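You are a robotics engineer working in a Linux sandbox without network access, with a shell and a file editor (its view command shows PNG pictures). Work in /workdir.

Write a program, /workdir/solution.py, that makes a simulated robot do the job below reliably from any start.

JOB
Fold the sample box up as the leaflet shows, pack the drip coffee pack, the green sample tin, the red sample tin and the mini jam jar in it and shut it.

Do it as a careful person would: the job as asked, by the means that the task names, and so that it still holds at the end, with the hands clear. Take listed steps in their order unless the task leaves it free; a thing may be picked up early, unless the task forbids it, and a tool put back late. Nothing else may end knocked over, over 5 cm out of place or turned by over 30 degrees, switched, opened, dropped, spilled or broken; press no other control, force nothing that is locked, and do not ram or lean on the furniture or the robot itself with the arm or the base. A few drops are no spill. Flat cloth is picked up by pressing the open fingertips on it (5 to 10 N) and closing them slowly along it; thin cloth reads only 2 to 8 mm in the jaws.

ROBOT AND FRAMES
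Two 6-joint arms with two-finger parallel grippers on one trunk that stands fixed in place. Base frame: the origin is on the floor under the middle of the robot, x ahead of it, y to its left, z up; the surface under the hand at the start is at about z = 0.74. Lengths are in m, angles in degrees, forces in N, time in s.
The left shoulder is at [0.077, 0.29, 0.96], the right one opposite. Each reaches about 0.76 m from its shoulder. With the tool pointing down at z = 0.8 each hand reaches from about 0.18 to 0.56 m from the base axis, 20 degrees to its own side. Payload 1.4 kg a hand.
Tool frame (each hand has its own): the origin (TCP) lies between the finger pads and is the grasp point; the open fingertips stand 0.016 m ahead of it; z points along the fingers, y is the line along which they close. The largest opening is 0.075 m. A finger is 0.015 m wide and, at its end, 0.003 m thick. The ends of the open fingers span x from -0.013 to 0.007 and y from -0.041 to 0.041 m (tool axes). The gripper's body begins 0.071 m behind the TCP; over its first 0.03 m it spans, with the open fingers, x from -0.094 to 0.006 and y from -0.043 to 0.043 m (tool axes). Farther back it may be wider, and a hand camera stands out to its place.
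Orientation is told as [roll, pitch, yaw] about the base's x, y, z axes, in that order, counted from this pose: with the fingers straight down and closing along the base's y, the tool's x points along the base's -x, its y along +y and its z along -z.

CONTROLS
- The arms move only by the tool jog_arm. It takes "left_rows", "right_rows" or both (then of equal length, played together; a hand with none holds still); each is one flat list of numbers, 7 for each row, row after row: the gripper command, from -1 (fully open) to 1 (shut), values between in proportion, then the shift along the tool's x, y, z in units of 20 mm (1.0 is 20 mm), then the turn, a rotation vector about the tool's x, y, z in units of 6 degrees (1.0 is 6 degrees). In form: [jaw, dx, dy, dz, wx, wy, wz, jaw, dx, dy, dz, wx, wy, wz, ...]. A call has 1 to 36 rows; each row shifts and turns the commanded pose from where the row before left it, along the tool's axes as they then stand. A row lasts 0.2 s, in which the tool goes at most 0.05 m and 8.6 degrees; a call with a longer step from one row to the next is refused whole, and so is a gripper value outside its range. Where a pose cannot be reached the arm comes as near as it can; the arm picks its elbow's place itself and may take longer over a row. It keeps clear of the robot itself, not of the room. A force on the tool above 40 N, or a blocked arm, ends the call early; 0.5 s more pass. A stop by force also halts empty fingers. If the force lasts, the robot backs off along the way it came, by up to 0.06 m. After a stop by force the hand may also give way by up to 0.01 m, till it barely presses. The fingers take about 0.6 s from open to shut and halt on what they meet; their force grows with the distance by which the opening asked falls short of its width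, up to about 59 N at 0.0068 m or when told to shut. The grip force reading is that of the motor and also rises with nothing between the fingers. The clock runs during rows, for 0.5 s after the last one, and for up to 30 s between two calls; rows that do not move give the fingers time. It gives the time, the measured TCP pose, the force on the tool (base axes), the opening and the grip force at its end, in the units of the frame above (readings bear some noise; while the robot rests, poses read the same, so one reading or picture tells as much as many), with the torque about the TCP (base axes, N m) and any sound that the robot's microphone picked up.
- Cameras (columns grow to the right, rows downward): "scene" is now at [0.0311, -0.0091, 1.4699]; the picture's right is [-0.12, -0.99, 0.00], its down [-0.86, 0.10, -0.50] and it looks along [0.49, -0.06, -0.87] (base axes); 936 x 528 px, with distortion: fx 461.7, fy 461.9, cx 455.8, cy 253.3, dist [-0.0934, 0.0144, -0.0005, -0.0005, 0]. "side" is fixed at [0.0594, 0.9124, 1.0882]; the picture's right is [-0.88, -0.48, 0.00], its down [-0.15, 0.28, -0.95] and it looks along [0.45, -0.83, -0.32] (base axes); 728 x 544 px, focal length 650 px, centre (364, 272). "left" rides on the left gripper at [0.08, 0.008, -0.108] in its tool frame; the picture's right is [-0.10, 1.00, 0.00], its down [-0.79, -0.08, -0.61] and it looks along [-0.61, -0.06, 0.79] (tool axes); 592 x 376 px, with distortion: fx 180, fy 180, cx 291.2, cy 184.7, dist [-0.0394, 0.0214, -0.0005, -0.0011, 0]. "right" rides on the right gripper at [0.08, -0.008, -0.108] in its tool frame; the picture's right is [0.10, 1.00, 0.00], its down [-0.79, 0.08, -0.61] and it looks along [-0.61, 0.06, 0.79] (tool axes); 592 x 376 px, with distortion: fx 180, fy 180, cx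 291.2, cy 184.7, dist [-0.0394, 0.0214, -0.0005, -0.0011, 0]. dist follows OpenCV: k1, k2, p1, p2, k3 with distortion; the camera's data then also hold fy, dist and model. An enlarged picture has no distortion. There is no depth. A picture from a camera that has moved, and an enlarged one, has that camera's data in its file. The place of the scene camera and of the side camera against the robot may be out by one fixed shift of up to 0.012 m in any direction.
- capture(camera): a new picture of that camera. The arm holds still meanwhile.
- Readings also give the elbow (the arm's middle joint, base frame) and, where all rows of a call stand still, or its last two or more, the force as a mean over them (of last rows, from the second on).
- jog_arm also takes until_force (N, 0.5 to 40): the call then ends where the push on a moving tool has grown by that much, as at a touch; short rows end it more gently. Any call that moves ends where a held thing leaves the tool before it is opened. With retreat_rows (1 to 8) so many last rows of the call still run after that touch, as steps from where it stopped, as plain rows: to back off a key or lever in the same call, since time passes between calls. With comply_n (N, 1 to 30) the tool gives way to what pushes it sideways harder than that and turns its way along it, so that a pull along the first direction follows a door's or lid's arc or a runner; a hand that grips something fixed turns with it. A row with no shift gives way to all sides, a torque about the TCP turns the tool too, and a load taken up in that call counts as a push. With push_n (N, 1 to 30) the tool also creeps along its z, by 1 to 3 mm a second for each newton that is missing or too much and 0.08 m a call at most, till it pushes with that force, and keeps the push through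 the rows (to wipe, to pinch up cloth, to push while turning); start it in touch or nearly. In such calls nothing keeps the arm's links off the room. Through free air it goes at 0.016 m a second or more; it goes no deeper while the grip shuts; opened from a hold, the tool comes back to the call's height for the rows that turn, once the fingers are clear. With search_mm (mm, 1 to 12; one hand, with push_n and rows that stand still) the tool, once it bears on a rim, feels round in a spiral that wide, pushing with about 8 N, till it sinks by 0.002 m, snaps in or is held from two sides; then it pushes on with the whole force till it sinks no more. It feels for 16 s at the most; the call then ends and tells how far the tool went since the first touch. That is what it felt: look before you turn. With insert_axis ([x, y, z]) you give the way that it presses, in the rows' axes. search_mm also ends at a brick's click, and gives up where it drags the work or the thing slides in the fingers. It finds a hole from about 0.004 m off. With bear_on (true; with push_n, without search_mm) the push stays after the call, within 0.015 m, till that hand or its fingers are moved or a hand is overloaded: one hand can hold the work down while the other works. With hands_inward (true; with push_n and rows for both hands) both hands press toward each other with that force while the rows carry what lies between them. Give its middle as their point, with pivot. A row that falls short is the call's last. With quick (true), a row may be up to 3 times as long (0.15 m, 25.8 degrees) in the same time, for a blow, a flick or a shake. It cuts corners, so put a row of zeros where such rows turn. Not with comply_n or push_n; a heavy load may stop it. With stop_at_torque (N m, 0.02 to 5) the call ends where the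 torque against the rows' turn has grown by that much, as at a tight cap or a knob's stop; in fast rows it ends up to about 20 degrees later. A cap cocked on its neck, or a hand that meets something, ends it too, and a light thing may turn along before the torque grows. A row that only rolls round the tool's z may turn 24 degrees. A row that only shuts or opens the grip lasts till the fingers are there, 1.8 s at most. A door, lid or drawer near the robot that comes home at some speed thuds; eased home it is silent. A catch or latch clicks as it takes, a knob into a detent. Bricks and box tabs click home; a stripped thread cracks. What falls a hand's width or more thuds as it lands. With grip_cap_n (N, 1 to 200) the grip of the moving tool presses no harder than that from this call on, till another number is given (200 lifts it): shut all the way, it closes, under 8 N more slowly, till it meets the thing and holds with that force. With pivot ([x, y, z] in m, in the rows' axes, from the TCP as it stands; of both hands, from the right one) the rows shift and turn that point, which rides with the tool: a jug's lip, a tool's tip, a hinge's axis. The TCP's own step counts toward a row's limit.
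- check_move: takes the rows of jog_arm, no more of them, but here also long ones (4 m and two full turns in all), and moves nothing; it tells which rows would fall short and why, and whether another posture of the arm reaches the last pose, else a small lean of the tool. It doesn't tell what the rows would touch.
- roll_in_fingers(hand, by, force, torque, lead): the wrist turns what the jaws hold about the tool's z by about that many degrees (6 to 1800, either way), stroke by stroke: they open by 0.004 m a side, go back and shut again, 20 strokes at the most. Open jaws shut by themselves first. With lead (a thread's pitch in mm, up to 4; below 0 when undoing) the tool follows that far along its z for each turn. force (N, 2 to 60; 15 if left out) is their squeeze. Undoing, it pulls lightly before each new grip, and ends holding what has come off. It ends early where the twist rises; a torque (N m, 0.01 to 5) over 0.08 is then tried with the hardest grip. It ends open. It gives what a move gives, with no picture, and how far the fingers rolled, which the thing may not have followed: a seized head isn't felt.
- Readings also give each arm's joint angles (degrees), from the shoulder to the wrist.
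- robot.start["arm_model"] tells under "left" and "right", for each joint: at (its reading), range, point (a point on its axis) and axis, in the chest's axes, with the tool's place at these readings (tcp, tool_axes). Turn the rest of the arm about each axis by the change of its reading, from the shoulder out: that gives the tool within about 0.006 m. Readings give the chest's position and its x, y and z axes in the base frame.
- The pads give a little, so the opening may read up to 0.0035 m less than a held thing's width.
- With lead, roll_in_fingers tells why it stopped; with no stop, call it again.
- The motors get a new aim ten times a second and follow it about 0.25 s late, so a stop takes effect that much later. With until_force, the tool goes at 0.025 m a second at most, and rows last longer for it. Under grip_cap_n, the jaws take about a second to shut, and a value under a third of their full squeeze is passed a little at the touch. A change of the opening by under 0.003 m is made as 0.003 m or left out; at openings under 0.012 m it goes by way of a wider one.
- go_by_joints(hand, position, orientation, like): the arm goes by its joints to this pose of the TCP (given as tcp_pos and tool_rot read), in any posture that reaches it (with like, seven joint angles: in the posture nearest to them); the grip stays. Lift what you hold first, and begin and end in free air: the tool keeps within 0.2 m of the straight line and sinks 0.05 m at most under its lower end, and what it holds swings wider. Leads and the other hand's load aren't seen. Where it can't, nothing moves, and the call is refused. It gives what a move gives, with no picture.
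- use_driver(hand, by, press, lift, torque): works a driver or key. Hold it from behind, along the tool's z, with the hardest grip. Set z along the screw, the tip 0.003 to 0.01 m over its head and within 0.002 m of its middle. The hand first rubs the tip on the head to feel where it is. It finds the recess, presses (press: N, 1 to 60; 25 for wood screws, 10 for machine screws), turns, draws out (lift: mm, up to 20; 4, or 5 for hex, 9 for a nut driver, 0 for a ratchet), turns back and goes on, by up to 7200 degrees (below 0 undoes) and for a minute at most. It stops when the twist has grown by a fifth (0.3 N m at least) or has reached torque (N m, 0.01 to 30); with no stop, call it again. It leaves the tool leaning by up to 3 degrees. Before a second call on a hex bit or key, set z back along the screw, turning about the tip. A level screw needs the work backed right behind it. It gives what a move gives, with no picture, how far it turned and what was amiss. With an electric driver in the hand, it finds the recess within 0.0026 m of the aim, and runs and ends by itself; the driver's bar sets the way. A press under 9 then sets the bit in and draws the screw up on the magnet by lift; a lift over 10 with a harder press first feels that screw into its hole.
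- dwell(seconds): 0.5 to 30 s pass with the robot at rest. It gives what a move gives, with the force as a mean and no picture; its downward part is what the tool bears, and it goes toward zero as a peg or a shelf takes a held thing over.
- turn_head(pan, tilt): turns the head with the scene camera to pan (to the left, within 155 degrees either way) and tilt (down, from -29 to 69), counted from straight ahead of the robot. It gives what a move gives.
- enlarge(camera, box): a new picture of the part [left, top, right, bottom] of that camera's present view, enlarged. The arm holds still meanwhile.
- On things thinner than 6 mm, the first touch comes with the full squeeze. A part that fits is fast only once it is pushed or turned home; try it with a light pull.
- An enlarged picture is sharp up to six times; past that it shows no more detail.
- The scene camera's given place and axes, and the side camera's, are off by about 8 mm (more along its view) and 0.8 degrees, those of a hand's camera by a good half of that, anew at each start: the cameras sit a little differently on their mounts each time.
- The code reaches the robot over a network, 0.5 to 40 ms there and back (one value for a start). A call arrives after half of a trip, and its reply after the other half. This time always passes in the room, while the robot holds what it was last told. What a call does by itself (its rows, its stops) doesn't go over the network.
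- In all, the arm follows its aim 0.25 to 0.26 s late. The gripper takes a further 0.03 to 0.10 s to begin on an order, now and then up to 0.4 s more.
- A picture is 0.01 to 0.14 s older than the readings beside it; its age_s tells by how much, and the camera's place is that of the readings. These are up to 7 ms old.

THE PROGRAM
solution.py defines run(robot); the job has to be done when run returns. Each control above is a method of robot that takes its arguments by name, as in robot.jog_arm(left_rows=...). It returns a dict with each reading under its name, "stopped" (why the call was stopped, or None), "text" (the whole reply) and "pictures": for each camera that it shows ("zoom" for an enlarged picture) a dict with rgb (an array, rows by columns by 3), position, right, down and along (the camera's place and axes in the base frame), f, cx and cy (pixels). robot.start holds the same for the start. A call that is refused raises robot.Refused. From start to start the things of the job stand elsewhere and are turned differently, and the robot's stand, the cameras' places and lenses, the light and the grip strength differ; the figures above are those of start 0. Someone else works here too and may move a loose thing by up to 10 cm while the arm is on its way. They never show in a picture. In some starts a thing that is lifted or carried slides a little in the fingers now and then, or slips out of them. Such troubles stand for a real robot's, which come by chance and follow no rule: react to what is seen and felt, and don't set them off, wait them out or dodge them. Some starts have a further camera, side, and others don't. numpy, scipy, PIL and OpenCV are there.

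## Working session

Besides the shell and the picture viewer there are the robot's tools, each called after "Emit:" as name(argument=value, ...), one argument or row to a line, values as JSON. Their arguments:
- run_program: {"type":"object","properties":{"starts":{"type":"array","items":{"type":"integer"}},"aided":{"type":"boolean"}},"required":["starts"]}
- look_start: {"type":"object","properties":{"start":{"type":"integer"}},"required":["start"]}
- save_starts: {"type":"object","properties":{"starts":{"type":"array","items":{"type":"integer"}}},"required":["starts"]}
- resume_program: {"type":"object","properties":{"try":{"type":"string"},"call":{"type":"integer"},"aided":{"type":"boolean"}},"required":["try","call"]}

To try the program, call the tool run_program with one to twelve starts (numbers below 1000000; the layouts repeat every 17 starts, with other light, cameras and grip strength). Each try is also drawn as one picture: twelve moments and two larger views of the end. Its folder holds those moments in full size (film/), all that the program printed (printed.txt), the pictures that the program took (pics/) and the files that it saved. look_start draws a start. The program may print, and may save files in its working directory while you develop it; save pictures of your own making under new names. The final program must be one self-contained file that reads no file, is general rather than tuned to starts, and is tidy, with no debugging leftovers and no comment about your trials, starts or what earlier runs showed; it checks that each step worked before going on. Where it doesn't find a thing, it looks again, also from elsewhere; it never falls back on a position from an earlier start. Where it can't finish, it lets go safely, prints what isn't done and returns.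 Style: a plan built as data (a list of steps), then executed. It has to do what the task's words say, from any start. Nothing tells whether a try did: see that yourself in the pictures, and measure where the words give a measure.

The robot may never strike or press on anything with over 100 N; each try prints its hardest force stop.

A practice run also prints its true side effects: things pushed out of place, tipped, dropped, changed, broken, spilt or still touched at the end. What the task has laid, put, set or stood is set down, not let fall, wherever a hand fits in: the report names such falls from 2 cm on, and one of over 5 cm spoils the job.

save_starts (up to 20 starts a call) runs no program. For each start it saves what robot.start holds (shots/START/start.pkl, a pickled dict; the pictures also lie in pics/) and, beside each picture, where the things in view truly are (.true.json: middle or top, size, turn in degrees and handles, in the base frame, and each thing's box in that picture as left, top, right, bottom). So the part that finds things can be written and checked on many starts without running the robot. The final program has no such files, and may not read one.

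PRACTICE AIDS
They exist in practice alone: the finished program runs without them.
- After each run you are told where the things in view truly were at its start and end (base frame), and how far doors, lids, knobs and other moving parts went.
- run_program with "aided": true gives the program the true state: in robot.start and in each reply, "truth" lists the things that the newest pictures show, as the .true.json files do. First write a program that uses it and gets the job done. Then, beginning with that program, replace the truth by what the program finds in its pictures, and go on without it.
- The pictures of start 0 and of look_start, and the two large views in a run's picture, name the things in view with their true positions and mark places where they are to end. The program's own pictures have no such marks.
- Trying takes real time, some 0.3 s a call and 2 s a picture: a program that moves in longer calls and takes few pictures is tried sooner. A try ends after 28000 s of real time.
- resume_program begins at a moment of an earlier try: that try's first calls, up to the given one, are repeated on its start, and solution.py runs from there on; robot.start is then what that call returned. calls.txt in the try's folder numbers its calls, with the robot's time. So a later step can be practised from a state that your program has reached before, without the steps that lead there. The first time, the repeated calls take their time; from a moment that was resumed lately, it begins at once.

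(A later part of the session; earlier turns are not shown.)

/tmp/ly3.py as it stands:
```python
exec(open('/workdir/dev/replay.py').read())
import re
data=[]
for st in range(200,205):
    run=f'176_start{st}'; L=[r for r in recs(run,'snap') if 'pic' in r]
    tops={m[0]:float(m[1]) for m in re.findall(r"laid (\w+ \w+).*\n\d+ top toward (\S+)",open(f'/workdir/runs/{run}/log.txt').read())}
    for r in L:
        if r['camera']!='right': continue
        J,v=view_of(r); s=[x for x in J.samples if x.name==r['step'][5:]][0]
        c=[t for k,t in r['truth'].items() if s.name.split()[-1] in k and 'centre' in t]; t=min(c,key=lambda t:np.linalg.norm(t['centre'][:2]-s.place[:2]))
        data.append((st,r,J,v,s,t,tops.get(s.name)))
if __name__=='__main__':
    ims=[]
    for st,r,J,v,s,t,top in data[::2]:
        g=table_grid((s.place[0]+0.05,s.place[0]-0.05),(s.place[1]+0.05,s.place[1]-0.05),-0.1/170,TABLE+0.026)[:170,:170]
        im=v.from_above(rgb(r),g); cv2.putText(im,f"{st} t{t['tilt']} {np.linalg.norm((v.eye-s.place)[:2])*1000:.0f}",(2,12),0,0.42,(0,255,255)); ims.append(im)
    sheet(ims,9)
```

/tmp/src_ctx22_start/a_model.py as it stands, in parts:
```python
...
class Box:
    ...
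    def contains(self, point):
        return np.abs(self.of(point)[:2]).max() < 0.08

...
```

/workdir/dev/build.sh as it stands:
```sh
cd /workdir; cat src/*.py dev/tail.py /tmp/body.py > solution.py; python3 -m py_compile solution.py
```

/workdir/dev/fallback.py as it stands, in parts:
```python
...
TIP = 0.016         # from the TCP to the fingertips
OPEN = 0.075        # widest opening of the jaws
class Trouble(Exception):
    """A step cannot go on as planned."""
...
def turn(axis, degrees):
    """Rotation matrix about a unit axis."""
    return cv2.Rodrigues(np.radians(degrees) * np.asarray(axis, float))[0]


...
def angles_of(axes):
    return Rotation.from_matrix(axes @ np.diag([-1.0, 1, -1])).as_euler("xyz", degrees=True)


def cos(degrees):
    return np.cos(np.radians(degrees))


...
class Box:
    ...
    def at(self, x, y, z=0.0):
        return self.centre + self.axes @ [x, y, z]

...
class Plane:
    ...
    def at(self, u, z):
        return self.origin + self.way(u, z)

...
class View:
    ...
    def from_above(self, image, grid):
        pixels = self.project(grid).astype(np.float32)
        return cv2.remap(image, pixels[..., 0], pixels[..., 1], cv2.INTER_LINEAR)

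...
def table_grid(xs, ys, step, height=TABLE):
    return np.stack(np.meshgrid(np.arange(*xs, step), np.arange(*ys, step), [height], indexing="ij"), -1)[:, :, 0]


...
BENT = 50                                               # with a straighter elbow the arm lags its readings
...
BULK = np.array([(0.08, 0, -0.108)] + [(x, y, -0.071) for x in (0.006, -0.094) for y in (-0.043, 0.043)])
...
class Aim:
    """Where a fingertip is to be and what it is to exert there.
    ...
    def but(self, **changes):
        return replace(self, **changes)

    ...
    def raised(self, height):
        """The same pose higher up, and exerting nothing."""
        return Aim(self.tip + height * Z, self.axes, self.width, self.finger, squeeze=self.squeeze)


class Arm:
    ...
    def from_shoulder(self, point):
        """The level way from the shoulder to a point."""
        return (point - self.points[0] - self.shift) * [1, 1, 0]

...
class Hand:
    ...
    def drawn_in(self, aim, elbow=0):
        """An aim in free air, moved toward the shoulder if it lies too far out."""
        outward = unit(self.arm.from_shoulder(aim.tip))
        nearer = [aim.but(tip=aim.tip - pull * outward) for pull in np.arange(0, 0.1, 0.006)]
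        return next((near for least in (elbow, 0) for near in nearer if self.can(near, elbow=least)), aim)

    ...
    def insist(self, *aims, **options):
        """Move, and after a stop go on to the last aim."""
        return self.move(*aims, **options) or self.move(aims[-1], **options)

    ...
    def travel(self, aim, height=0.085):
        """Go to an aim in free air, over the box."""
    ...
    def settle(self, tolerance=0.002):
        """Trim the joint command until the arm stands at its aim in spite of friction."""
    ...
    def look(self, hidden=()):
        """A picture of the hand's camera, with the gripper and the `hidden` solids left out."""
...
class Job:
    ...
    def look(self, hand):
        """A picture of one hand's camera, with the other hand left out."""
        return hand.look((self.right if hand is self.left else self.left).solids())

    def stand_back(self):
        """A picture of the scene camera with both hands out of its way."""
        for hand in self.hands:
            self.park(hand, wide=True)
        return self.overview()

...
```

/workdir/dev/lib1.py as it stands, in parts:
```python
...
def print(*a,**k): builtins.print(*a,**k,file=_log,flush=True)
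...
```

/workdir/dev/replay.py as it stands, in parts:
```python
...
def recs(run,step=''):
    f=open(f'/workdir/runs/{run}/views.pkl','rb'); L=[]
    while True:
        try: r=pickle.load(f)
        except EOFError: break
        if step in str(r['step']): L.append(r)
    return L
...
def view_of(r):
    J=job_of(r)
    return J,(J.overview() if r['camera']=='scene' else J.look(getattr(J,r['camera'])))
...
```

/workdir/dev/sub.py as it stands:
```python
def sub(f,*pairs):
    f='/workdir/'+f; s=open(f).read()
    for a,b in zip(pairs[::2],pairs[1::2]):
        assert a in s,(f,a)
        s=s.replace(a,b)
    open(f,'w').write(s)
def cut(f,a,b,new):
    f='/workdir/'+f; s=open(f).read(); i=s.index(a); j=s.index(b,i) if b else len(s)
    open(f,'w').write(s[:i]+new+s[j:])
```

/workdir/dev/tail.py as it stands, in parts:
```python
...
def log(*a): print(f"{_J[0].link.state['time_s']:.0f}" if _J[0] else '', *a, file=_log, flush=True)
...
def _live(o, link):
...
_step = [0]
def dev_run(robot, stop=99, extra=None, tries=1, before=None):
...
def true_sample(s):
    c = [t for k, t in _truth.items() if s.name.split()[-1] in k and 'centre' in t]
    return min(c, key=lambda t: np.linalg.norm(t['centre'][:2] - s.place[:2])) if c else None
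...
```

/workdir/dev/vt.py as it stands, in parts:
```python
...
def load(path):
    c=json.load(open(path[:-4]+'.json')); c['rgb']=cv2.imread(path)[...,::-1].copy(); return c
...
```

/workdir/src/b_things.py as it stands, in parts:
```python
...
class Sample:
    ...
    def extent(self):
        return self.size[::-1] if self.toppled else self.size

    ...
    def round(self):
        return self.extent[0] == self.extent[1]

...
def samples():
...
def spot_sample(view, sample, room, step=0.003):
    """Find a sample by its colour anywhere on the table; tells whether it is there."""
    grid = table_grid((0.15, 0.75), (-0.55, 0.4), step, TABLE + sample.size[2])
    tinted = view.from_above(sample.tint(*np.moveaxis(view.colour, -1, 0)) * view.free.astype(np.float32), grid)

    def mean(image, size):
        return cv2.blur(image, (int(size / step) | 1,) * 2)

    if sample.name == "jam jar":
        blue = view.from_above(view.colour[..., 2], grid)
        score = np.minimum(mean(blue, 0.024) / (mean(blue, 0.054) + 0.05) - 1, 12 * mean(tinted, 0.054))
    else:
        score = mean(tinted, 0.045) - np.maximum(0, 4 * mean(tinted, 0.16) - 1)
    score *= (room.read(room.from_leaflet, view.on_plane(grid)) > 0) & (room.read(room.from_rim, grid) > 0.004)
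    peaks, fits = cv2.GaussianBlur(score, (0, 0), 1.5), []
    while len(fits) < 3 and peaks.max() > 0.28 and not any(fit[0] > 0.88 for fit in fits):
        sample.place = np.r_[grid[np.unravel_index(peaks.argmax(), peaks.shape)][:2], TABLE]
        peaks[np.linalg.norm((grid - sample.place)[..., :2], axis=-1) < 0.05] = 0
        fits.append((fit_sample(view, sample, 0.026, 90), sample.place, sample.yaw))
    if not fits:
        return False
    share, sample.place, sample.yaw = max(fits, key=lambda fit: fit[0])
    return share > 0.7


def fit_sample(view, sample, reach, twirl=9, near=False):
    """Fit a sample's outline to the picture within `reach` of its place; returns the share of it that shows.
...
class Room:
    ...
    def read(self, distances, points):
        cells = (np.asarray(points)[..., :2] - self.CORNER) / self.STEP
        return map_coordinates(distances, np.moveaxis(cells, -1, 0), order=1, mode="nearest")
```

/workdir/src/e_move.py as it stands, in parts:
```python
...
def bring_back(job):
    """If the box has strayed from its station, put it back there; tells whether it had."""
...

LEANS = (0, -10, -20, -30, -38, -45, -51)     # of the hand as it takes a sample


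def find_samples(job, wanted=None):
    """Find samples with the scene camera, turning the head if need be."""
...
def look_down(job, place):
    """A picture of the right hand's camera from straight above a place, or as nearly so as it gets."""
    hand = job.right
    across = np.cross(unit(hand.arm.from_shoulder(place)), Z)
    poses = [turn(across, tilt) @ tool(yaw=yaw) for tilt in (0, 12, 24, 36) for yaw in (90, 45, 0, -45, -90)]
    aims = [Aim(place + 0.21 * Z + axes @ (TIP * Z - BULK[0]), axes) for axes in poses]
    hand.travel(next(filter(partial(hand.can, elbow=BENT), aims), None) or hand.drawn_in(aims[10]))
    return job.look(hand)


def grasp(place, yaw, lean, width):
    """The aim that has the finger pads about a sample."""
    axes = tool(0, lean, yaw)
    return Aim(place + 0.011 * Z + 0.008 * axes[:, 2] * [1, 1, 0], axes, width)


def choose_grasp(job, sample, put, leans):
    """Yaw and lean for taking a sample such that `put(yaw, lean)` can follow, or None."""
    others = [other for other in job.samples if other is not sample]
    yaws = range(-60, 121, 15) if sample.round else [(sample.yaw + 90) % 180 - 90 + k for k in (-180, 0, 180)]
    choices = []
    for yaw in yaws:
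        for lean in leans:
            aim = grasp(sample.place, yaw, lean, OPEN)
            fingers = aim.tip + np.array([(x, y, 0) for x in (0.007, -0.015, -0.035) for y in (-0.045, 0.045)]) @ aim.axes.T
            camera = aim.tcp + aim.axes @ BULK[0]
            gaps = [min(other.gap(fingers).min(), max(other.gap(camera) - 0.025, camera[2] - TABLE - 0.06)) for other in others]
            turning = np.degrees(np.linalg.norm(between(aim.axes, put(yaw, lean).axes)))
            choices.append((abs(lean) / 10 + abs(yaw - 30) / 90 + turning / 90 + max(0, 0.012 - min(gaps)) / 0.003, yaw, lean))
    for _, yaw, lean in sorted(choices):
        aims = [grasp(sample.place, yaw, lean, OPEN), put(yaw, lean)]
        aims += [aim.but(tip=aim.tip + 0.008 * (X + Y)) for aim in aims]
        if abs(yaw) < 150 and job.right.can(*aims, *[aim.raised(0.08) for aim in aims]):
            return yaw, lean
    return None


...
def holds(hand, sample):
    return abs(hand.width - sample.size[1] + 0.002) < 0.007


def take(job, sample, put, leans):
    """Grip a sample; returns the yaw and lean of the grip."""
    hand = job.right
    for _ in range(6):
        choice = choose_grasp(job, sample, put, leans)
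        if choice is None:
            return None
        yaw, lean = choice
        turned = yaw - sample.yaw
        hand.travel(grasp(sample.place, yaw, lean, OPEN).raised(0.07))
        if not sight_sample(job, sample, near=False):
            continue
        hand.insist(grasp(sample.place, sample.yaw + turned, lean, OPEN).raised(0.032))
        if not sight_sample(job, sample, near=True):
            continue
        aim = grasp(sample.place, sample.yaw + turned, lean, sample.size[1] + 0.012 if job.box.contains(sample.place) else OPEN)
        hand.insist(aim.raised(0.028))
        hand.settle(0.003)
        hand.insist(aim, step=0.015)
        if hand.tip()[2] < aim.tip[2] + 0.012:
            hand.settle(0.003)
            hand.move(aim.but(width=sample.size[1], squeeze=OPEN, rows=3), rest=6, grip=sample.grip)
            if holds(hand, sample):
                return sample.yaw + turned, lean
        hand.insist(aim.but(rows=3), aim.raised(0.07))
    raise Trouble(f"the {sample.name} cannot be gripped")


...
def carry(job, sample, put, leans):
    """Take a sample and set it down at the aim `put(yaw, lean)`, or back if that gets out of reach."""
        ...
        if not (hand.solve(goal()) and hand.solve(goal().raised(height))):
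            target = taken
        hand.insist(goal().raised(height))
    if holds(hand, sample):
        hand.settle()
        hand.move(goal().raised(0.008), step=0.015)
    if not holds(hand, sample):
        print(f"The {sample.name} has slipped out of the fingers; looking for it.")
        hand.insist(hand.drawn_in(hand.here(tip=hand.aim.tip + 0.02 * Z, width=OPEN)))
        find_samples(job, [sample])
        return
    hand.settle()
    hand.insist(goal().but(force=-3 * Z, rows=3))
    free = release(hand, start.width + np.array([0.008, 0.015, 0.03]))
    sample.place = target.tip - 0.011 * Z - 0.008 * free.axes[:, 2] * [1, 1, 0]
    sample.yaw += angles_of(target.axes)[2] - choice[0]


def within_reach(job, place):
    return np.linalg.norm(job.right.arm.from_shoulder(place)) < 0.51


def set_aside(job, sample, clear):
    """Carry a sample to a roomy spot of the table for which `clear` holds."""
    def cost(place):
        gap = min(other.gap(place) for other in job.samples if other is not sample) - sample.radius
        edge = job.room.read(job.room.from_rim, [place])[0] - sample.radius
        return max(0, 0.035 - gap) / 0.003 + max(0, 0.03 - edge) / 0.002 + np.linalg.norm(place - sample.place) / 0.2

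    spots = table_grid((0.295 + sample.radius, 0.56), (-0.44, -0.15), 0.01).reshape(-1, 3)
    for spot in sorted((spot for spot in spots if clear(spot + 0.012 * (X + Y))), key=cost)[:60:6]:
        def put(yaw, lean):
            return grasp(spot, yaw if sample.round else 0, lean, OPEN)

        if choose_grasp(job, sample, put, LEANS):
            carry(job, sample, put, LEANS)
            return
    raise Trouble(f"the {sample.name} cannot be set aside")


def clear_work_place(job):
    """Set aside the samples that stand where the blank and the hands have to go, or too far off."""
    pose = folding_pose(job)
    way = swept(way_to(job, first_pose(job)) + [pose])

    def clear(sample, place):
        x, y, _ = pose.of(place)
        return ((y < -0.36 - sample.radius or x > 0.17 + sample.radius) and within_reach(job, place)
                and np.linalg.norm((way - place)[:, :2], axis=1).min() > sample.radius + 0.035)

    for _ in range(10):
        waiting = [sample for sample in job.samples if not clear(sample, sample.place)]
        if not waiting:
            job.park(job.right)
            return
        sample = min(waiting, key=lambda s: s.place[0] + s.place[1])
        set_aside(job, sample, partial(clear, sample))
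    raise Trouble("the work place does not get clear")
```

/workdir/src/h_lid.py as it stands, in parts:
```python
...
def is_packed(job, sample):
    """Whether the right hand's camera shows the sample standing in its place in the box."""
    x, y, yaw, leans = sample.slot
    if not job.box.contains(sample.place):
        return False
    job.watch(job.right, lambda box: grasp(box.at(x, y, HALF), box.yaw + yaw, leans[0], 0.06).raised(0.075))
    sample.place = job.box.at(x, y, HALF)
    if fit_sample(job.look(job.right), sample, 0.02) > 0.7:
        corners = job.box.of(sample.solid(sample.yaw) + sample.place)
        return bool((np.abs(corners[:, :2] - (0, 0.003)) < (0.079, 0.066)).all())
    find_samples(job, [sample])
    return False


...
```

```bash
cd /workdir; cat > /tmp/ed.py <<'EOF'
exec(open('/workdir/dev/sub.py').read())
sub('src/b_things.py',
'''        score = np.minimum(mean(blue, 0.024) / (mean(blue, 0.054) + 0.05) - 1, 12 * mean(tinted, 0.054))
''','''        score = np.minimum(mean(blue, 0.024) / (mean(blue, 0.054) + 0.05) - 1, 12 * mean(tinted, 0.054))
        if sample.toppled:
            score = np.maximum(score, mean(tinted * (view.from_above(view.colour[..., 0], grid) > 3 * blue), 0.024))
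''')
sub('src/e_move.py',
'''LEANS = (0, -10, -20, -30, -38, -45, -51)     # of the hand as it takes a sample
''','''LEANS = (0, -10, -20, -30, -38, -45, -51)     # of the hand as it takes a sample
TIPPING = (22, -40)                           # from one of these leans to the other, it stands a toppled one up
''',
'''    aims = [Aim(place + 0.21 * Z + axes @ (TIP * Z - BULK[0]), axes) for axes in poses]
    hand.travel(next(filter(partial(hand.can, elbow=BENT), aims), None) or hand.drawn_in(aims[10]))
    return job.look(hand)
''','''    aims = [Aim(place + 0.21 * Z + axes @ (TIP * Z + 0.02 * X - BULK[0]), axes) for axes in poses]
    hand.travel(next(filter(partial(hand.can, elbow=BENT), aims), None) or hand.drawn_in(aims[10]))
    return job.look(hand)


def find_fallen(job, sample):
    """Find a sample that may have toppled, and tell from above how it lies.

    A lying one shows its coloured side, and on that a golden rim near its top."""
    sample.toppled = False
    if not spot_sample(job.stand_back(), sample, job.room):
        sample.toppled = True
        find_samples(job, [sample])
    view, lying, sample.toppled = look_down(job, sample.place), replace(sample, toppled=True), False
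    standing, share = (fit_sample(view, form, 0.024, 90) for form in (sample, lying))
    ridge = table_grid((-0.01, 0.0105), (-0.01, 0.0105), 0.001, lying.extent[2]) @ turn(Z, lying.yaw).T + lying.place
    red, green, blue = np.moveaxis(view.from_above(view.colour, ridge), -1, 0) + 0.01
    if share + 0.4 * sample.tint(red, green, blue).mean() > max(standing, 0.75) + 0.25:
        rim = np.abs(np.log(red / green)).mean(1).argmin()
        sample.toppled, sample.place, sample.yaw = True, lying.place, lying.yaw + 180 * (rim < len(ridge) / 2)
''',
'''    """Yaw and lean for taking a sample such that `put(yaw, lean)` can follow, or None."""''',
'''    """Yaw and lean for taking a sample such that `put(yaw, lean)` gives an aim that can follow, or None."""''',
'''        for lean in leans:
            aim = grasp(''','''        for lean in filter(partial(put, yaw), leans):
            aim = grasp(''',
'''        hand.insist(aim.but(rows=3), aim.raised(0.07))
    raise''','''        hand.insist(aim.but(rows=3), aim.raised(0.07))
    find_fallen(job, sample)
    raise''',
'''width=OPEN)))
        find_samples(job, [sample])
''','''width=OPEN)))
        find_fallen(job, sample)
''',
'''def within_reach(job, place):
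    return np.linalg.norm(job.right.arm.from_shoulder(place)) < 0.51
''','''def within_reach(job, place, reach=0.51):
    return np.linalg.norm(job.right.arm.from_shoulder(place)) < reach
''',
'''    """Carry a sample to a roomy spot of the table for which `clear` holds."""''',
'''    """Carry a sample to a roomy spot of the table for which `clear` holds; a toppled one is laid across the arm."""''',
'''        def put(yaw, lean):
            return grasp(spot, yaw if sample.round else 0, lean, OPEN)
''','''        def put(yaw, lean):
            x, y, _ = job.right.arm.from_shoulder(spot)
            return grasp(spot, yaw if sample.round else sample.toppled * (np.degrees(y / x) + 75), lean, OPEN)
''',
'''def clear_work_place(job):''','''def stand_up(job, sample):
    """If a sample has toppled, lay it where the hand can lean both ways, and tip it onto its foot there."""
    def put(yaw, lean):
        top_ahead = cos(yaw - sample.yaw) > 0
        return grasp(sample.place, yaw, sum(TIPPING) - lean, OPEN) if top_ahead == (lean > 0) else None

    for _ in range(3):
        if sample.toppled:
            set_aside(job, sample, lambda place: within_reach(job, place, 0.42) and place[1] < -0.18)
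            find_fallen(job, sample)
        if sample.toppled:
            carry(job, sample, put, TIPPING)
            find_fallen(job, sample)
    if sample.toppled:
        raise Trouble(f"the {sample.name} cannot be stood up")


def clear_work_place(job):''',
'''    for _ in range(10):
        waiting''','''    for _ in range(10):
        for sample in job.samples:
            stand_up(job, sample)
        waiting''')
sub('src/h_lid.py','''    for _ in range(6):
        if is_packed(job, sample):''','''    for _ in range(6):
        stand_up(job, sample)
        if is_packed(job, sample):''')
EOF
python3 /tmp/ed.py; sh dev/build.sh
cat > /tmp/ly5.py <<'EOF'
__name__='x'
exec(open('/tmp/ly3.py').read())
out=[]
for st,r,J,v,s,t,top in data:
    lying=replace(s,toppled=True)
    standing,share=(fit_sample(v,f,0.024,90) for f in (s,lying))
    ridge = table_grid((-0.01, 0.0105), (-0.01, 0.0105), 0.001, lying.extent[2]) @ turn(Z, lying.yaw).T + lying.place
    red, green, blue = np.moveaxis(v.from_above(v.colour, ridge), -1, 0) + 0.01
    f=s.tint(red,green,blue).mean(); rim=np.abs(np.log(red/green)).mean(1).argmin()
    m=share+0.4*f-max(standing,0.75)-0.25
    out.append((s.name,t['tilt']>45,round(m,2),round(f,2),round((lying.yaw+180*(rim<len(ridge)/2)-top+180)%360-180) if t['tilt']>45 else None))
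for k in sorted({o[:2] for o in out}): print(k,[tuple(float(x) for x in o[2:] if x is not None) for o in out if o[:2]==k])
# scene spotting of toppled ones
for st in range(200,205):
    run=f'176_start{st}'; room=_live([x for x in pickle.load(open(f'/workdir/runs/{run}/steps.pkl','rb'))][-1]['job'][0]['room'],None)
    for r in recs(run,'snap'):
        if r.get('camera')!='scene': continue
        J,v=view_of(r); s=[x for x in J.samples if x.name==r['step'][5:]][0]
        c=[t for k,t in r['truth'].items() if s.name.split()[-1] in k and 'centre' in t]; t=min(c,key=lambda t:np.linalg.norm(t['centre'][:2]-s.place[:2]))
        res=[]
        for s.toppled in (False,True):
            ok=spot_sample(v,s,room); res.append(f"{ok} {np.linalg.norm(s.place[:2]-t['centre'][:2])*1000:.0f}")
        if t['tilt']>45 or 'False' in ''.join(res): print(st,s.name,t['tilt'],res)
EOF
python3 /tmp/ly5.py
```

```text
('coffee pack', False) [(-0.39, 0.17), (-0.41, 0.28), (-0.39, 0.34), (-0.37, 0.39), (-0.49, 0.09), (-0.52, 0.25), (-0.21, 0.4), (-0.5, 0.12), (-0.33, 0.36), (-0.56, 0.15)]
('green tin', False) [(-0.39, 0.32), (-0.49, 0.02), (-0.39, 0.41), (-0.39, 0.32), (-0.24, 0.64), (-0.19, 0.73), (-0.31, 0.57), (-0.38, 0.07), (-0.33, 0.42), (-0.56, 0.11)]
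('green tin', True) [(0.35, 0.87, 0.0), (0.35, 0.87, -1.0), (0.27, 0.67, -2.0), (0.26, 0.66, -2.0), (0.33, 0.83, 0.0), (0.32, 0.8, 0.0)]
('jam jar', False) [(-0.4, 0.0), (-0.33, 0.0), (-0.35, 0.0), (-0.33, 0.0), (-0.36, 0.0), (-0.4, 0.0), (-0.25, 0.0), (-0.35, 0.0), (-0.38, 0.0), (-0.31, 0.0)]
('jam jar', True) [(0.15, 1.0, 2.0), (0.19, 1.0, 2.0), (0.27, 1.0, -3.0), (0.17, 1.0, -2.0), (0.24, 0.95, -2.0), (0.14, 0.88, -1.0), (0.18, 0.92, 0.0), (0.13, 0.79, 0.0)]
('red tin', False) [(-0.47, 0.03), (-0.45, 0.17), (-0.38, 0.16), (-0.24, 0.34), (-0.3, 0.45), (-0.44, 0.01), (-0.39, 0.11), (-0.39, 0.11), (-0.41, 0.13), (-0.38, 0.15)]
('red tin', True) [(0.26, 0.66, 0.0), (0.28, 0.7, 1.0), (0.35, 0.88, -1.0), (0.34, 0.86, -1.0), (0.28, 0.7, 0.0), (0.27, 0.68, 0.0), (0.25, 0.63, 1.0), (0.24, 0.59, 0.0), (0.24, 0.6, 0.0), (0.25, 0.64, 0.0)]
200 red tin 88 ['True 12', 'True 5']
200 jam jar 90 ['False 2', 'True 5']
200 jam jar 90 ['False 2', 'True 4']
200 jam jar 90 ['False 2', 'True 4']
200 green tin 86 ['True 13', 'True 4']
201 red tin 89 ['True 16', 'True 13']
201 jam jar 90 ['False 25', 'True 14']
201 jam jar 90 ['False 25', 'True 13']
201 jam jar 90 ['False 25', 'True 14']
202 red tin 88 ['True 9', 'True 6']
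202 green tin 89 ['True 119', 'True 112']
203 red tin 88 ['True 8', 'True 7']
203 jam jar 90 ['False 10', 'True 7']
203 jam jar 90 ['False 10', 'True 5']
203 jam jar 90 ['False 10', 'True 6']
203 green tin 88 ['True 8', 'True 7']
204 red tin 89 ['False 20', 'True 16']
204 red tin 89 ['False 14', 'True 14']
204 red tin 89 ['False 20', 'True 16']
204 jam jar 90 ['False 17', 'True 16']
204 jam jar 90 ['False 17', 'True 14']
204 jam jar 90 ['False 17', 'True 16']
```

```bash
cd /workdir; python3 - <<'EOF'
exec(open('/workdir/dev/sub.py').read())
sub('src/e_move.py','''            x, y, _ = job.right.arm.from_shoulder(spot)
            return grasp(spot, yaw if sample.round else sample.toppled * (np.degrees(y / x) + 75), lean, OPEN)
''','''            x, y, _ = job.right.arm.from_shoulder(spot)
            across = np.degrees(np.arctan2(y, x)) + 75
            return grasp(spot, yaw if sample.round else across if sample.toppled else 0, lean, OPEN)
''')
EOF
cat >> dev/tail.py <<'EOF'
def _ff(J, s, _f=find_fallen):
    k = _step[0]; _step[0] = 'fallen ' + s.name
    try: _f(J, s)
    finally: _step[0] = k
    t = true_sample(s); log('  fallen?', s.name, s.toppled, s.place * 1000, f'{s.yaw % 360:.0f}', (t['centre'], t['yaw'], t['tilt']) if t else '')
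find_fallen = _ff
def _take(J, s, put, leans, _f=take):
    c = _f(J, s, put, leans)
    if s.toppled: log('  took', s.name, c and np.round(c), f'{J.right.width * 1000:.0f}', c and angles_of(put(*c).axes), c and put(*c).tip * 1000)
    return c
take = _take
EOF
cat > /tmp/body.py <<'EOF'
def run(robot):
    def before(J):
        for s in J.samples[1:]: find_fallen(J, s)
    dev_run(robot, stop=5, before=before, extra=lambda J: J.stand_back(), tries=3)
EOF
sh dev/build.sh
```

```text
(no output)
```

Emit:
resume_program(
  try="176_start200",
  call=226,
  aided=true,
)

```text
start 200: the program ran to its end; ended at 493 s after 171 calls; force stops 0; side effects: none; picture: runs/177_start200/film.png
truly, at the start (base frame, m): sample box middle [0.504, 0.278, 0.741], turned 21.0 degrees; drip coffee pack middle [0.328, -0.077, 0.754], turned -89.0 degrees; sample box inside top [0.504, 0.28, 0.743], turned 21.0 degrees; sample tin middle [0.463, -0.03, 0.754], turned 137.0 degrees; sample tin middle [0.31, 0.029, 0.754], turned 178.0 degrees; mini jam jar middle [0.536, 0.051, 0.757], turned 80.0 degrees; sample box left back ear middle [0.363, 0.335, 0.741], turned to 0.0 degrees (shut 90.0, open 0.0); sample box left side middle [0.4, 0.238, 0.741], turned to 0.0 degrees (shut 90.0, open 0.0); sample box left lid wing middle [0.335, 0.434, 0.741], turned to 0.0 degrees (shut 90.0, open 0.0); sample box back wall middle [0.467, 0.376, 0.741], turned to -0.0 degrees (shut 90.0, open 0.0); sample box left front ear middle [0.438, 0.14, 0.741], turned to -0.0 degrees (shut 90.0, open 0.0); sample box lid middle [0.431, 0.468, 0.741], turned to 0.0 degrees (shut 90.0, open 0.0); sample box front wall middle [0.542, 0.181, 0.741], turned to -0.0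 degrees (shut 90.0, open 0.0); sample box wall top middle [0.552, 0.155, 0.741], turned to -0.0 degrees (shut 90.0, open 0.0); sample box lid flap middle [0.397, 0.556, 0.741], turned to 0.0 degrees (shut 90.0, open 0.0); sample box right back ear middle [0.571, 0.415, 0.741], turned to 0.0 degrees (shut 90.0, open 0.0)
truly, at the end (base frame, m): sample box middle [0.504, 0.278, 0.741], turned 21.0 degrees; drip coffee pack middle [0.34, -0.261, 0.754], turned 179.0 degrees; sample box inside top [0.504, 0.28, 0.743], turned 21.0 degrees; sample tin middle [0.465, -0.23, 0.755], turned 6.0 degrees; sample tin middle [0.546, -0.262, 0.755], turned 112.0 degrees; mini jam jar middle [0.432, -0.278, 0.757], turned -45.0 degrees; sample box left lid wing middle [0.335, 0.434, 0.741], turned to 0.0 degrees (shut 90.0, open 0.0); sample box lid flap middle [0.397, 0.556, 0.741], turned to 0.0 degrees (shut 90.0, open 0.0); sample box left back ear middle [0.363, 0.335, 0.741], turned to 0.0 degrees (shut 90.0, open 0.0); sample box lid middle [0.431, 0.468, 0.741], turned to 0.0 degrees (shut 90.0, open 0.0); sample box back wall middle [0.467, 0.376, 0.741], turned to -0.0 degrees (shut 90.0, open 0.0); sample box left side middle [0.4, 0.238, 0.741], turned to 0.0 degrees (shut 90.0, open 0.0); sample box right lid wing middle [0.524, 0.507, 0.741], turned to 0.0 degrees (shut 90.0, open 0.0); sample box right back ear middle [0.571, 0.415, 0.741], turned to 0.0 degrees (shut 90.0, open 0.0); sample box left front ear middle [0.438, 0.14, 0.741], turned to -0.0 degrees (shut 90.0, open 0.0)
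truly, parts that move: sample box left back ear turns from 90 (shut) to 0 (open) degrees: 0 at the start, 0 to 0 on the way, 0 at the end; sample box left side turns from 90 (shut) to 0 (open) degrees: 0 at the start, 0 to 0 on the way, 0 at the end; sample box left lid wing turns from 90 (shut) to 0 (open) degrees: 0 at the start, 0 to 0 on the way, 0 at the end; sample box back wall turns from 90 (shut) to 0 (open) degrees: -0 at the start, -0 to -0 on the way, -0 at the end; sample box left front ear turns from 90 (shut) to 0 (open) degrees: -0 at the start, -0 to -0 on the way, -0 at the end; sample box lid turns from 90 (shut) to 0 (open) degrees: 0 at the start, 0 to 0 on the way, 0 at the end; sample box front wall turns from 90 (shut) to 0 (open) degrees: -0 at the start, -0 to -0 on the way, -0 at the end; sample box wall top turns from 90 (shut) to 0 (open) degrees: -0 at the start, -0 to -0 on the way, -0 at the end
```

Emit:
resume_program(
  try="176_start203",
  call=225,
  aided=true,
)

```text
start 203: the program ran to its end; ended at 487 s after 167 calls; force stops 0; side effects: none; picture: runs/178_start203/film.png
truly, at the start (base frame, m): sample box middle [0.33, 0.201, 0.741], turned -4.0 degrees; drip coffee pack middle [0.34, -0.142, 0.754], turned -177.0 degrees; sample box inside top [0.33, 0.202, 0.743], turned -4.0 degrees; sample tin middle [0.522, -0.167, 0.754], turned -86.0 degrees; sample tin middle [0.384, -0.055, 0.754], turned 156.0 degrees; mini jam jar middle [0.549, 0.052, 0.757], turned 116.0 degrees; sample box front wall middle [0.323, 0.097, 0.741], turned to -0.0 degrees (shut 90.0, open 0.0); sample box wall top middle [0.321, 0.068, 0.741], turned to -0.0 degrees (shut 90.0, open 0.0); sample box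 inner wall middle [0.319, 0.04, 0.741], turned to -0.0 degrees (shut 90.0, open 0.0); sample box left front ear middle [0.211, 0.103, 0.741], turned to -0.0 degrees (shut 90.0, open 0.0); sample box right front ear middle [0.434, 0.088, 0.741], turned to -0.0 degrees (shut 90.0, open 0.0); sample box left side middle [0.218, 0.208, 0.741], turned to 0.0 degrees (shut 90.0, open 0.0); sample box right side middle [0.441, 0.193, 0.741], turned to 0.0 degrees (shut 90.0, open 0.0); sample box back wall middle [0.337, 0.305, 0.741], turned to -0.0 degrees (shut 90.0, open 0.0); sample box left back ear middle [0.225, 0.311, 0.741], turned to 0.0 degrees (shut 90.0, open 0.0); sample box right back ear middle [0.448, 0.297, 0.741], turned to 0.0 degrees (shut 90.0, open 0.0)
truly, at the end (base frame, m): sample box middle [0.33, 0.201, 0.741], turned -4.0 degrees; drip coffee pack middle [0.349, -0.27, 0.754], turned -179.0 degrees; sample box inside top [0.33, 0.202, 0.743], turned -4.0 degrees; sample tin middle [0.457, -0.255, 0.755], turned -109.0 degrees; sample tin middle [0.445, -0.338, 0.755], turned 144.0 degrees; mini jam jar middle [0.539, -0.246, 0.757], turned 157.0 degrees; sample box left lid wing middle [0.242, 0.413, 0.741], turned to 0.0 degrees (shut 90.0, open 0.0); sample box lid flap middle [0.349, 0.498, 0.741], turned to 0.0 degrees (shut 90.0, open 0.0); sample box lid middle [0.343, 0.403, 0.741], turned to 0.0 degrees (shut 90.0, open 0.0); sample box left back ear middle [0.225, 0.311, 0.741], turned to 0.0 degrees (shut 90.0, open 0.0); sample box back wall middle [0.337, 0.305, 0.741], turned to -0.0 degrees (shut 90.0, open 0.0); sample box right lid wing middle [0.444, 0.4, 0.741], turned to 0.0 degrees (shut 90.0, open 0.0); sample box left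 side middle [0.218, 0.208, 0.741], turned to 0.0 degrees (shut 90.0, open 0.0); sample box right back ear middle [0.448, 0.297, 0.741], turned to 0.0 degrees (shut 90.0, open 0.0); sample box right side middle [0.441, 0.193, 0.741], turned to 0.0 degrees (shut 90.0, open 0.0); sample box left front ear middle [0.211, 0.103, 0.741], turned to -0.0 degrees (shut 90.0, open 0.0)
truly, parts that move: sample box front wall turns from 90 (shut) to 0 (open) degrees: -0 at the start, -0 to -0 on the way, -0 at the end; sample box wall top turns from 90 (shut) to 0 (open) degrees: -0 at the start, -0 to -0 on the way, -0 at the end; sample box inner wall turns from 90 (shut) to 0 (open) degrees: -0 at the start, -0 to -0 on the way, -0 at the end; sample box left front ear turns from 90 (shut) to 0 (open) degrees: -0 at the start, -0 to -0 on the way, -0 at the end; sample box right front ear turns from 90 (shut) to 0 (open) degrees: -0 at the start, -0 to -0 on the way, -0 at the end; sample box left side turns from 90 (shut) to 0 (open) degrees: 0 at the start, 0 to 0 on the way, 0 at the end; sample box right side turns from 90 (shut) to 0 (open) degrees: 0 at the start, 0 to 0 on the way, 0 at the end; sample box back wall turns from 90 (shut) to 0 (open) degrees: -0 at the start, -0 to -0 on the way, -0 at the end
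```

```bash
cd /workdir; for r in 177_start200 178_start203; do cut -c1-170 runs/$r/log.txt | grep -vE "^[0-9]+   (red|green|jam)"; done; python3 -c "
import cv2,glob,numpy as np
ims=[cv2.resize(cv2.imread(sorted(glob.glob(f'runs/{r}/pics/*scene.png'))[-1])[130:400,450:850],None,fx=2,fy=2) for r in ('177_start200','178_start203')]
cv2.imwrite('/tmp/v.png',np.hstack(ims))"
```

```text
279 resumed /workdir/runs/176_start200/steps.pkl clear the work place 0.0
282   fallen? green tin True [ 499. -222.  740.] 128 ([0.495, -0.213, 0.765], 36.0, 86)
287   fallen? red tin True [ 394.  -142.5  740. ] 314 ([0.391, -0.136, 0.766], -139.0, 88)
293   fallen? jam jar True [ 523. -129.  740.] 298 ([0.52, -0.122, 0.761], 30.0, 91)
293 == 4 clear the work place (call 243, real 178) [0.504 0.278 y21 t0 ]
305   took green tin [130.   0.] 50 [ 0.   0.  85.7] [ 474.8 -230.   751. ]
320   fallen? green tin True [ 470.5 -233.5  740. ] 86 ([0.467, -0.224, 0.765], -8.0, 86)
333   took green tin [86. 22.] 51 [  0.  -40.   85.7] [ 469.  -224.5  742. ]
348   fallen? green tin False [ 468.5 -239.5  740. ] 86 ([0.465, -0.23, 0.755], 6.0, 0)
359   took red tin [135.   0.] 51 [ 0.   0.  93.3] [ 394.8 -200.   751. ]
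376   fallen? red tin True [ 390.5 -196.   740. ] 271 ([0.387, -0.19, 0.766], 178.0, 88)
386   took red tin [ 92. -40.] 50 [ 0.  22.  92.3] [ 389.1 -202.6  746.5]
402   fallen? red tin False [ 391.  -200.5  740. ] 272 ([0.388, -0.193, 0.755], 112.0, 0)
413   took jam jar [116.   0.] 42 [ 0.   0.  75.7] [ 432.4 -300.   751. ]
430   fallen? jam jar True [ 429.  -296.5  740. ] 256 ([0.426, -0.288, 0.761], -15.0, 91)
441   took jam jar [ 73. -40.] 42 [ 0.  22.  72.7] [ 424.3 -309.3  748. ]
459   fallen? jam jar False [ 435.5 -287.   740. ] 253 ([0.432, -0.278, 0.757], -45.0, 0)
492 == 5 lay the blank out (call 395, real 322) [0.504 0.278 y21 t0 ]
271 resumed /workdir/runs/176_start203/steps.pkl clear the work place 0.0
275   fallen? green tin True [ 492.  -239.5  740. ] 272 ([0.496, -0.229, 0.766], -167.0, 88)
280   fallen? red tin True [ 472.  -123.5  740. ] 186 ([0.475, -0.115, 0.766], 95.0, 88)
286   fallen? jam jar True [ 377.5 -127.5  740. ] 278 ([0.38, -0.12, 0.761], -171.0, 90)
286 == 4 clear the work place (call 243, real 222) [0.330 0.201 y-4 t0 ]
297   took green tin [94.  0.] 50 [ 0.   0.  80.3] [ 454.8 -270.   751. ]
313   fallen? green tin True [ 452. -267.  740.] 259 ([0.456, -0.257, 0.766], 177.0, 89)
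324   took green tin [ 79. -40.] 50 [ 0.  22.  79.3] [ 449.8 -269.9  748. ]
339   fallen? green tin False [ 452.5 -266.5  740. ] 259 ([0.457, -0.255, 0.755], -109.0, 0)
358   took red tin [6. 0.] 50 [ 0.   0.  68.8] [ 444.8 -350.   751. ]
374   fallen? red tin True [ 442.  -348.5  740. ] 249 ([0.447, -0.337, 0.766], 159.0, 88)
384   took red tin [ 71. -40.] 51 [ 0.  22.  70.8] [ 438.9 -352.2  749.5]
399   fallen? red tin False [ 440. -349.  740.] 251 ([0.445, -0.338, 0.755], 144.0, 0)
411   took jam jar [96.  0.] 43 [ 0.   0.  92.9] [ 382.4 -200.   751. ]
426   fallen? jam jar True [ 375. -198.  740.] 275 ([0.379, -0.191, 0.761], -176.0, 87)
438   took jam jar [ 95. -40.] 42 [ 0.  22.  95.4] [ 374.3 -207.5  751. ]
455   fallen? jam jar False [ 374.5 -191.   740. ] 275 ([0.378, -0.184, 0.757], 157.0, 0)
486 == 5 lay the blank out (call 390, real 408) [0.330 0.201 y-4 t0 ]
```

View /tmp/v.png

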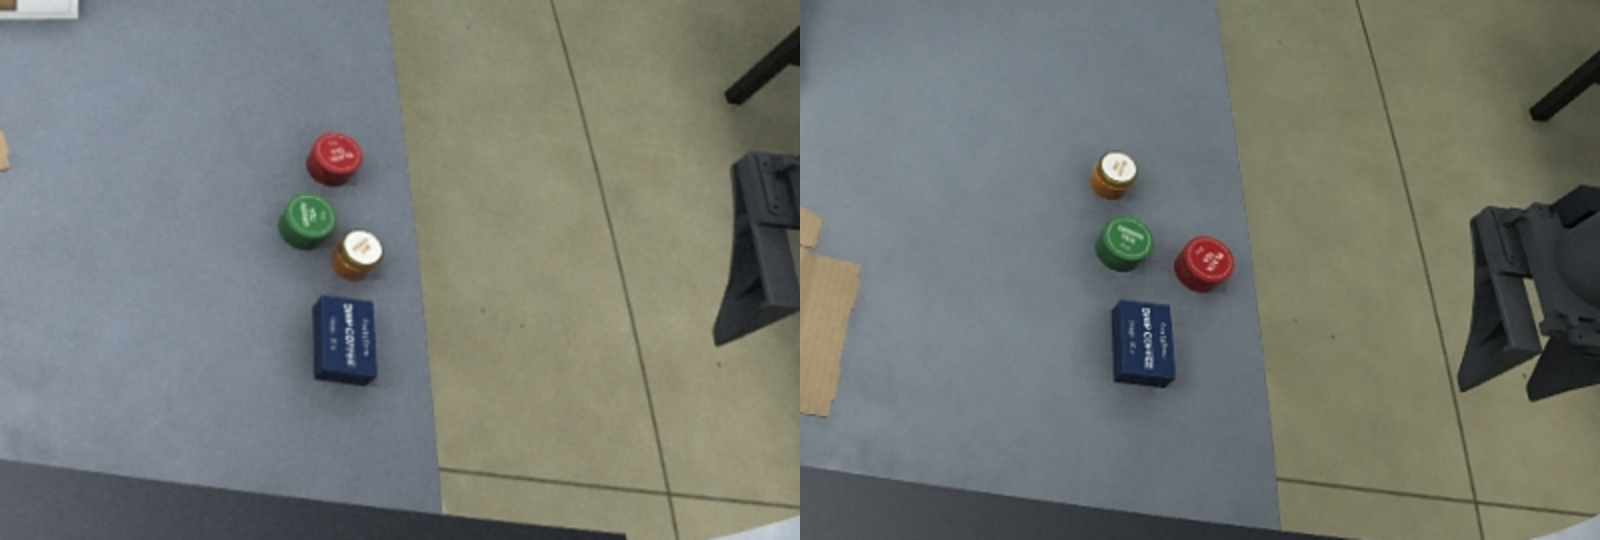

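```bash
cd /workdir; python3 - <<'EOF'
exec(open('/workdir/dev/sub.py').read())
sub('src/e_move.py','''    sample.toppled = False
    if not spot_sample(job.stand_back(), sample, job.room):
        sample.toppled = True
        find_samples(job, [sample])
    view, lying, sample.toppled = look_down(job, sample.place), replace(sample, toppled=True), False
''','''    sample.toppled, lying = False, replace(sample, toppled=True)
    try:
        find_samples(job, [sample])
        lying.place = sample.place
    except Trouble:
        find_samples(job, [lying])
        sample.place = lying.place
    view = look_down(job, sample.place)
''')
sub('src/h_lid.py','''        stand_up(job, sample)
        if is_packed(job, sample):
            return
        bring_back(job)
''','''        if is_packed(job, sample):
            return
        stand_up(job, sample)
        bring_back(job)
''','''    if not job.box.contains(sample.place):
        return False''','''    if sample.toppled or not job.box.contains(sample.place):
        return False''','''    find_samples(job, [sample])
    return False''','''    find_fallen(job, sample)
    return False''')
EOF
for f in $(ls runs/*/steps.pkl | sort -r | head -40); do d=$(dirname $f); echo -n "$(basename $d):$(grep -E '== (19|20|22) ' $d/log.txt | sed -E 's/.*== ([0-9]+).*call ([0-9]+).*/\1@\2/' | tr '\n' ' ') "; done; sed -n '/^def carry/,/^def within/p' src/e_move.py | head -5; grep -n "def contains" -A6 src/a_model.py
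```

```text
178_start203: 177_start200: 176_start204: 176_start203: 176_start202: 176_start201: 176_start200: 175_start152: 175_start146: 172_start93: 168_start95:19@656 20@685 22@730  168_start93: 168_start92:19@829 20@852 22@894  168_start90:19@561 20@584 22@631  168_start89:19@648 20@672 22@719  168_start88:19@739 20@766 22@806  168_start86:19@600 20@622 22@663  168_start85:19@717 20@739 22@780  168_start138:19@646 20@673 22@719  168_start108:19@617 20@641 22@687  168_start101:19@610 20@632 22@675  168_start100:19@698 20@723 22@764  167_start83: 166_start78:19@751  165_start121: 164_start78: 163_start75: 162_start91:19@659 20@681 22@725  162_start84:19@674 20@713 22@772  162_start83:19@787 20@813 22@855  162_start82:19@649 20@671 22@717  162_start81:19@625 20@647 22@692  162_start80:19@589 20@623 22@668  162_start79:19@740 20@768 22@811  162_start78:19@1053 20@1076 22@1122 22@1173  162_start77:19@660 20@685 22@729  162_start76:19@765 20@796 22@842  162_start75:19@1160 20@1185 22@1234  162_start121:19@755 20@784 22@827  161_start74: def carry(job, sample, put, leans):
    """Take a sample and set it down at the aim `put(yaw, lean)`, or back if that gets out of reach."""
    hand = job.right
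    choice = take(job, sample, put, leans)
    if choice is None:
191:    def contains(self, point):
192-        return np.abs(self.of(point)[:2]).max() < 0.08
193-
194-    def frames(self):
195-        """Rotation and shift of each panel, from the flat blank to the base frame."""
196-        found = {"base": (self.axes, self.centre)}
197-        for name in NAMES[1:]:
```

```bash
cd /workdir; cat > /tmp/body.py <<'EOF'
_done = set()
DROPS = {'coffee pack': ((0.0, -0.16), 0.05, 0), 'green tin': ((0.02, -0.135), 0.012, 60), 'red tin': ((0.035, -0.005), 0.02, 58), 'jam jar': ((0.04, 0.035), 0.05, 0)}
def _take2(J, s, put, leans, _f=take):
    if s.name in _done: return _f(J, s, put, leans)
    _done.add(s.name); h = J.right; (x, y), z, spin = DROPS[s.name]; p = J.box.at(x, y, 0)
    yaw = J.box.yaw + s.slot[2]
    g = grasp(p, yaw, -38 if spin else -20, OPEN)
    c = _f(J, s, (lambda *a: g) if spin else put, (spin - 38,) if spin else leans)
    if c is None: log('no drop', s.name); return _f(J, s, put, leans)
    a = h.aim; h.trim = np.zeros(6); g = g.but(width=a.width, squeeze=OPEN)
    h.insist(a.raised(0.08), g.raised(0.08), step=0.025); h.settle(); h.insist(g.raised(z), step=0.015)
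    o = g.but(width=a.width + 0.012, squeeze=0, rows=4)
    h.insist(o.raised(z).but(rows=4), o.raised(0.09)); h.insist(g.raised(0.09).but(rows=4), a.raised(0.09)); h.aim = a.raised(0.03)
    log('dropped', s.name); return c
take = _take2
def run(robot):
    dev_run(robot, stop=23, extra=lambda J: J.stand_back(), tries=3)
EOF
sh dev/build.sh
```

```text
(no output)
```

Emit:
resume_program(
  try="168_start90",
  call=561,
  aided=true,
)

```text
start 90: the program ran to its end; ended at 1048 s after 236 calls; force stops 1, the hardest at 40 N; side effects: none; picture: runs/179_start90/film.png
truly, at the start (base frame, m): sample box middle [0.428, 0.017, 0.741], turned -19.0 degrees; drip coffee pack middle [0.536, -0.227, 0.754], turned -85.0 degrees; sample box inside top [0.428, 0.018, 0.743], turned -19.0 degrees; sample tin middle [0.306, -0.239, 0.754], turned 66.0 degrees; sample tin middle [0.651, -0.175, 0.754], turned -82.0 degrees; mini jam jar middle [0.404, -0.294, 0.757], turned -66.0 degrees; sample box left side middle [0.323, 0.053, 0.741], turned to 0.0 degrees (shut 90.0, open 0.0); sample box left front ear middle [0.288, -0.046, 0.741], turned to -0.0 degrees (shut 90.0, open 0.0); sample box left back ear middle [0.357, 0.151, 0.741], turned to 0.0 degrees (shut 90.0, open 0.0); sample box front wall middle [0.393, -0.082, 0.741], turned to -0.0 degrees (shut 90.0, open 0.0); sample box wall top middle [0.384, -0.109, 0.741], turned to -0.0 degrees (shut 90.0, open 0.0); sample box back wall middle [0.462, 0.115, 0.741], turned to -0.0 degrees (shut 90.0, open 0.0); sample box inner wall middle [0.375, -0.135, 0.741], turned to -0.0 degrees (shut 90.0, open 0.0); sample box left lid wing middle [0.401, 0.245, 0.741], turned to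 0.0 degrees (shut 90.0, open 0.0); sample box right side middle [0.533, -0.02, 0.741], turned to 0.0 degrees (shut 90.0, open 0.0); sample box lid middle [0.495, 0.208, 0.741], turned to 0.0 degrees (shut 90.0, open 0.0)
truly, at the end (base frame, m): sample box middle [0.385, 0.065, 0.742], turned -10.0 degrees; drip coffee pack middle [0.358, 0.103, 0.757], turned 171.0 degrees; sample box inside top [0.385, 0.067, 0.743], turned -10.0 degrees; sample tin middle [0.386, -0.044, 0.754], turned 101.0 degrees; sample tin middle [0.545, -0.363, 0.755], turned -82.0 degrees; mini jam jar middle [0.404, -0.294, 0.757], turned -66.0 degrees; sample box wall top middle [0.372, -0.01, 0.792], turned to 79.4 degrees (shut 90.0, open 0.0); sample box inner wall middle [0.372, -0.006, 0.768], turned to 99.6 degrees (shut 90.0, open 0.0); sample box front wall middle [0.371, -0.013, 0.767], turned to 89.5 degrees (shut 90.0, open 0.0); sample box right front ear middle [0.428, -0.02, 0.767], turned to 89.6 degrees (shut 90.0, open 0.0); sample box left front ear middle [0.315, 0.0, 0.767], turned to 89.6 degrees (shut 90.0, open 0.0); sample box right side middle [0.47, 0.05, 0.767], turned to 89.4 degrees (shut 90.0, open 0.0); sample box left side middle [0.299, 0.08, 0.767], turned to 88.8 degrees (shut 90.0, open 0.0); sample box right back ear middle [0.455, 0.126, 0.767], turned to 96.3 degrees (shut 90.0, open 0.0); sample box left back ear middle [0.34, 0.149, 0.767], turned to 91.4 degrees (shut 90.0, open 0.0); sample box back wall middle [0.403, 0.168, 0.742], turned to -0.0 degrees (shut 90.0, open 0.0)
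truly, parts that move: sample box left side turns from 90 (shut) to 0 (open) degrees: 0 at the start, 0 to 135.8 on the way, 88.8 at the end; sample box left front ear turns from 90 (shut) to 0 (open) degrees: -0 at the start, -2.7 to 130.3 on the way, 89.6 at the end; sample box left back ear turns from 90 (shut) to 0 (open) degrees: 0 at the start, -2.7 to 162.5 on the way, 91.4 at the end; sample box front wall turns from 90 (shut) to 0 (open) degrees: -0 at the start, -0 to 91.1 on the way, 89.5 at the end; sample box wall top turns from 90 (shut) to 0 (open) degrees: -0 at the start, -0.1 to 98 on the way, 79.4 at the end; sample box back wall turns from 90 (shut) to 0 (open) degrees: -0 at the start, -1.4 to 2.5 on the way, -0 at the end; sample box inner wall turns from 90 (shut) to 0 (open) degrees: -0 at the start, -0.5 to 110.2 on the way, 99.6 at the end; sample box left lid wing turns from 90 (shut) to 0 (open) degrees: 0 at the start, 0 to 150.6 on the way, 89.1 at the end
The coffee pack has slipped out of the fingers; looking for it.
The green tin has slipped out of the fingers; looking for it.
```

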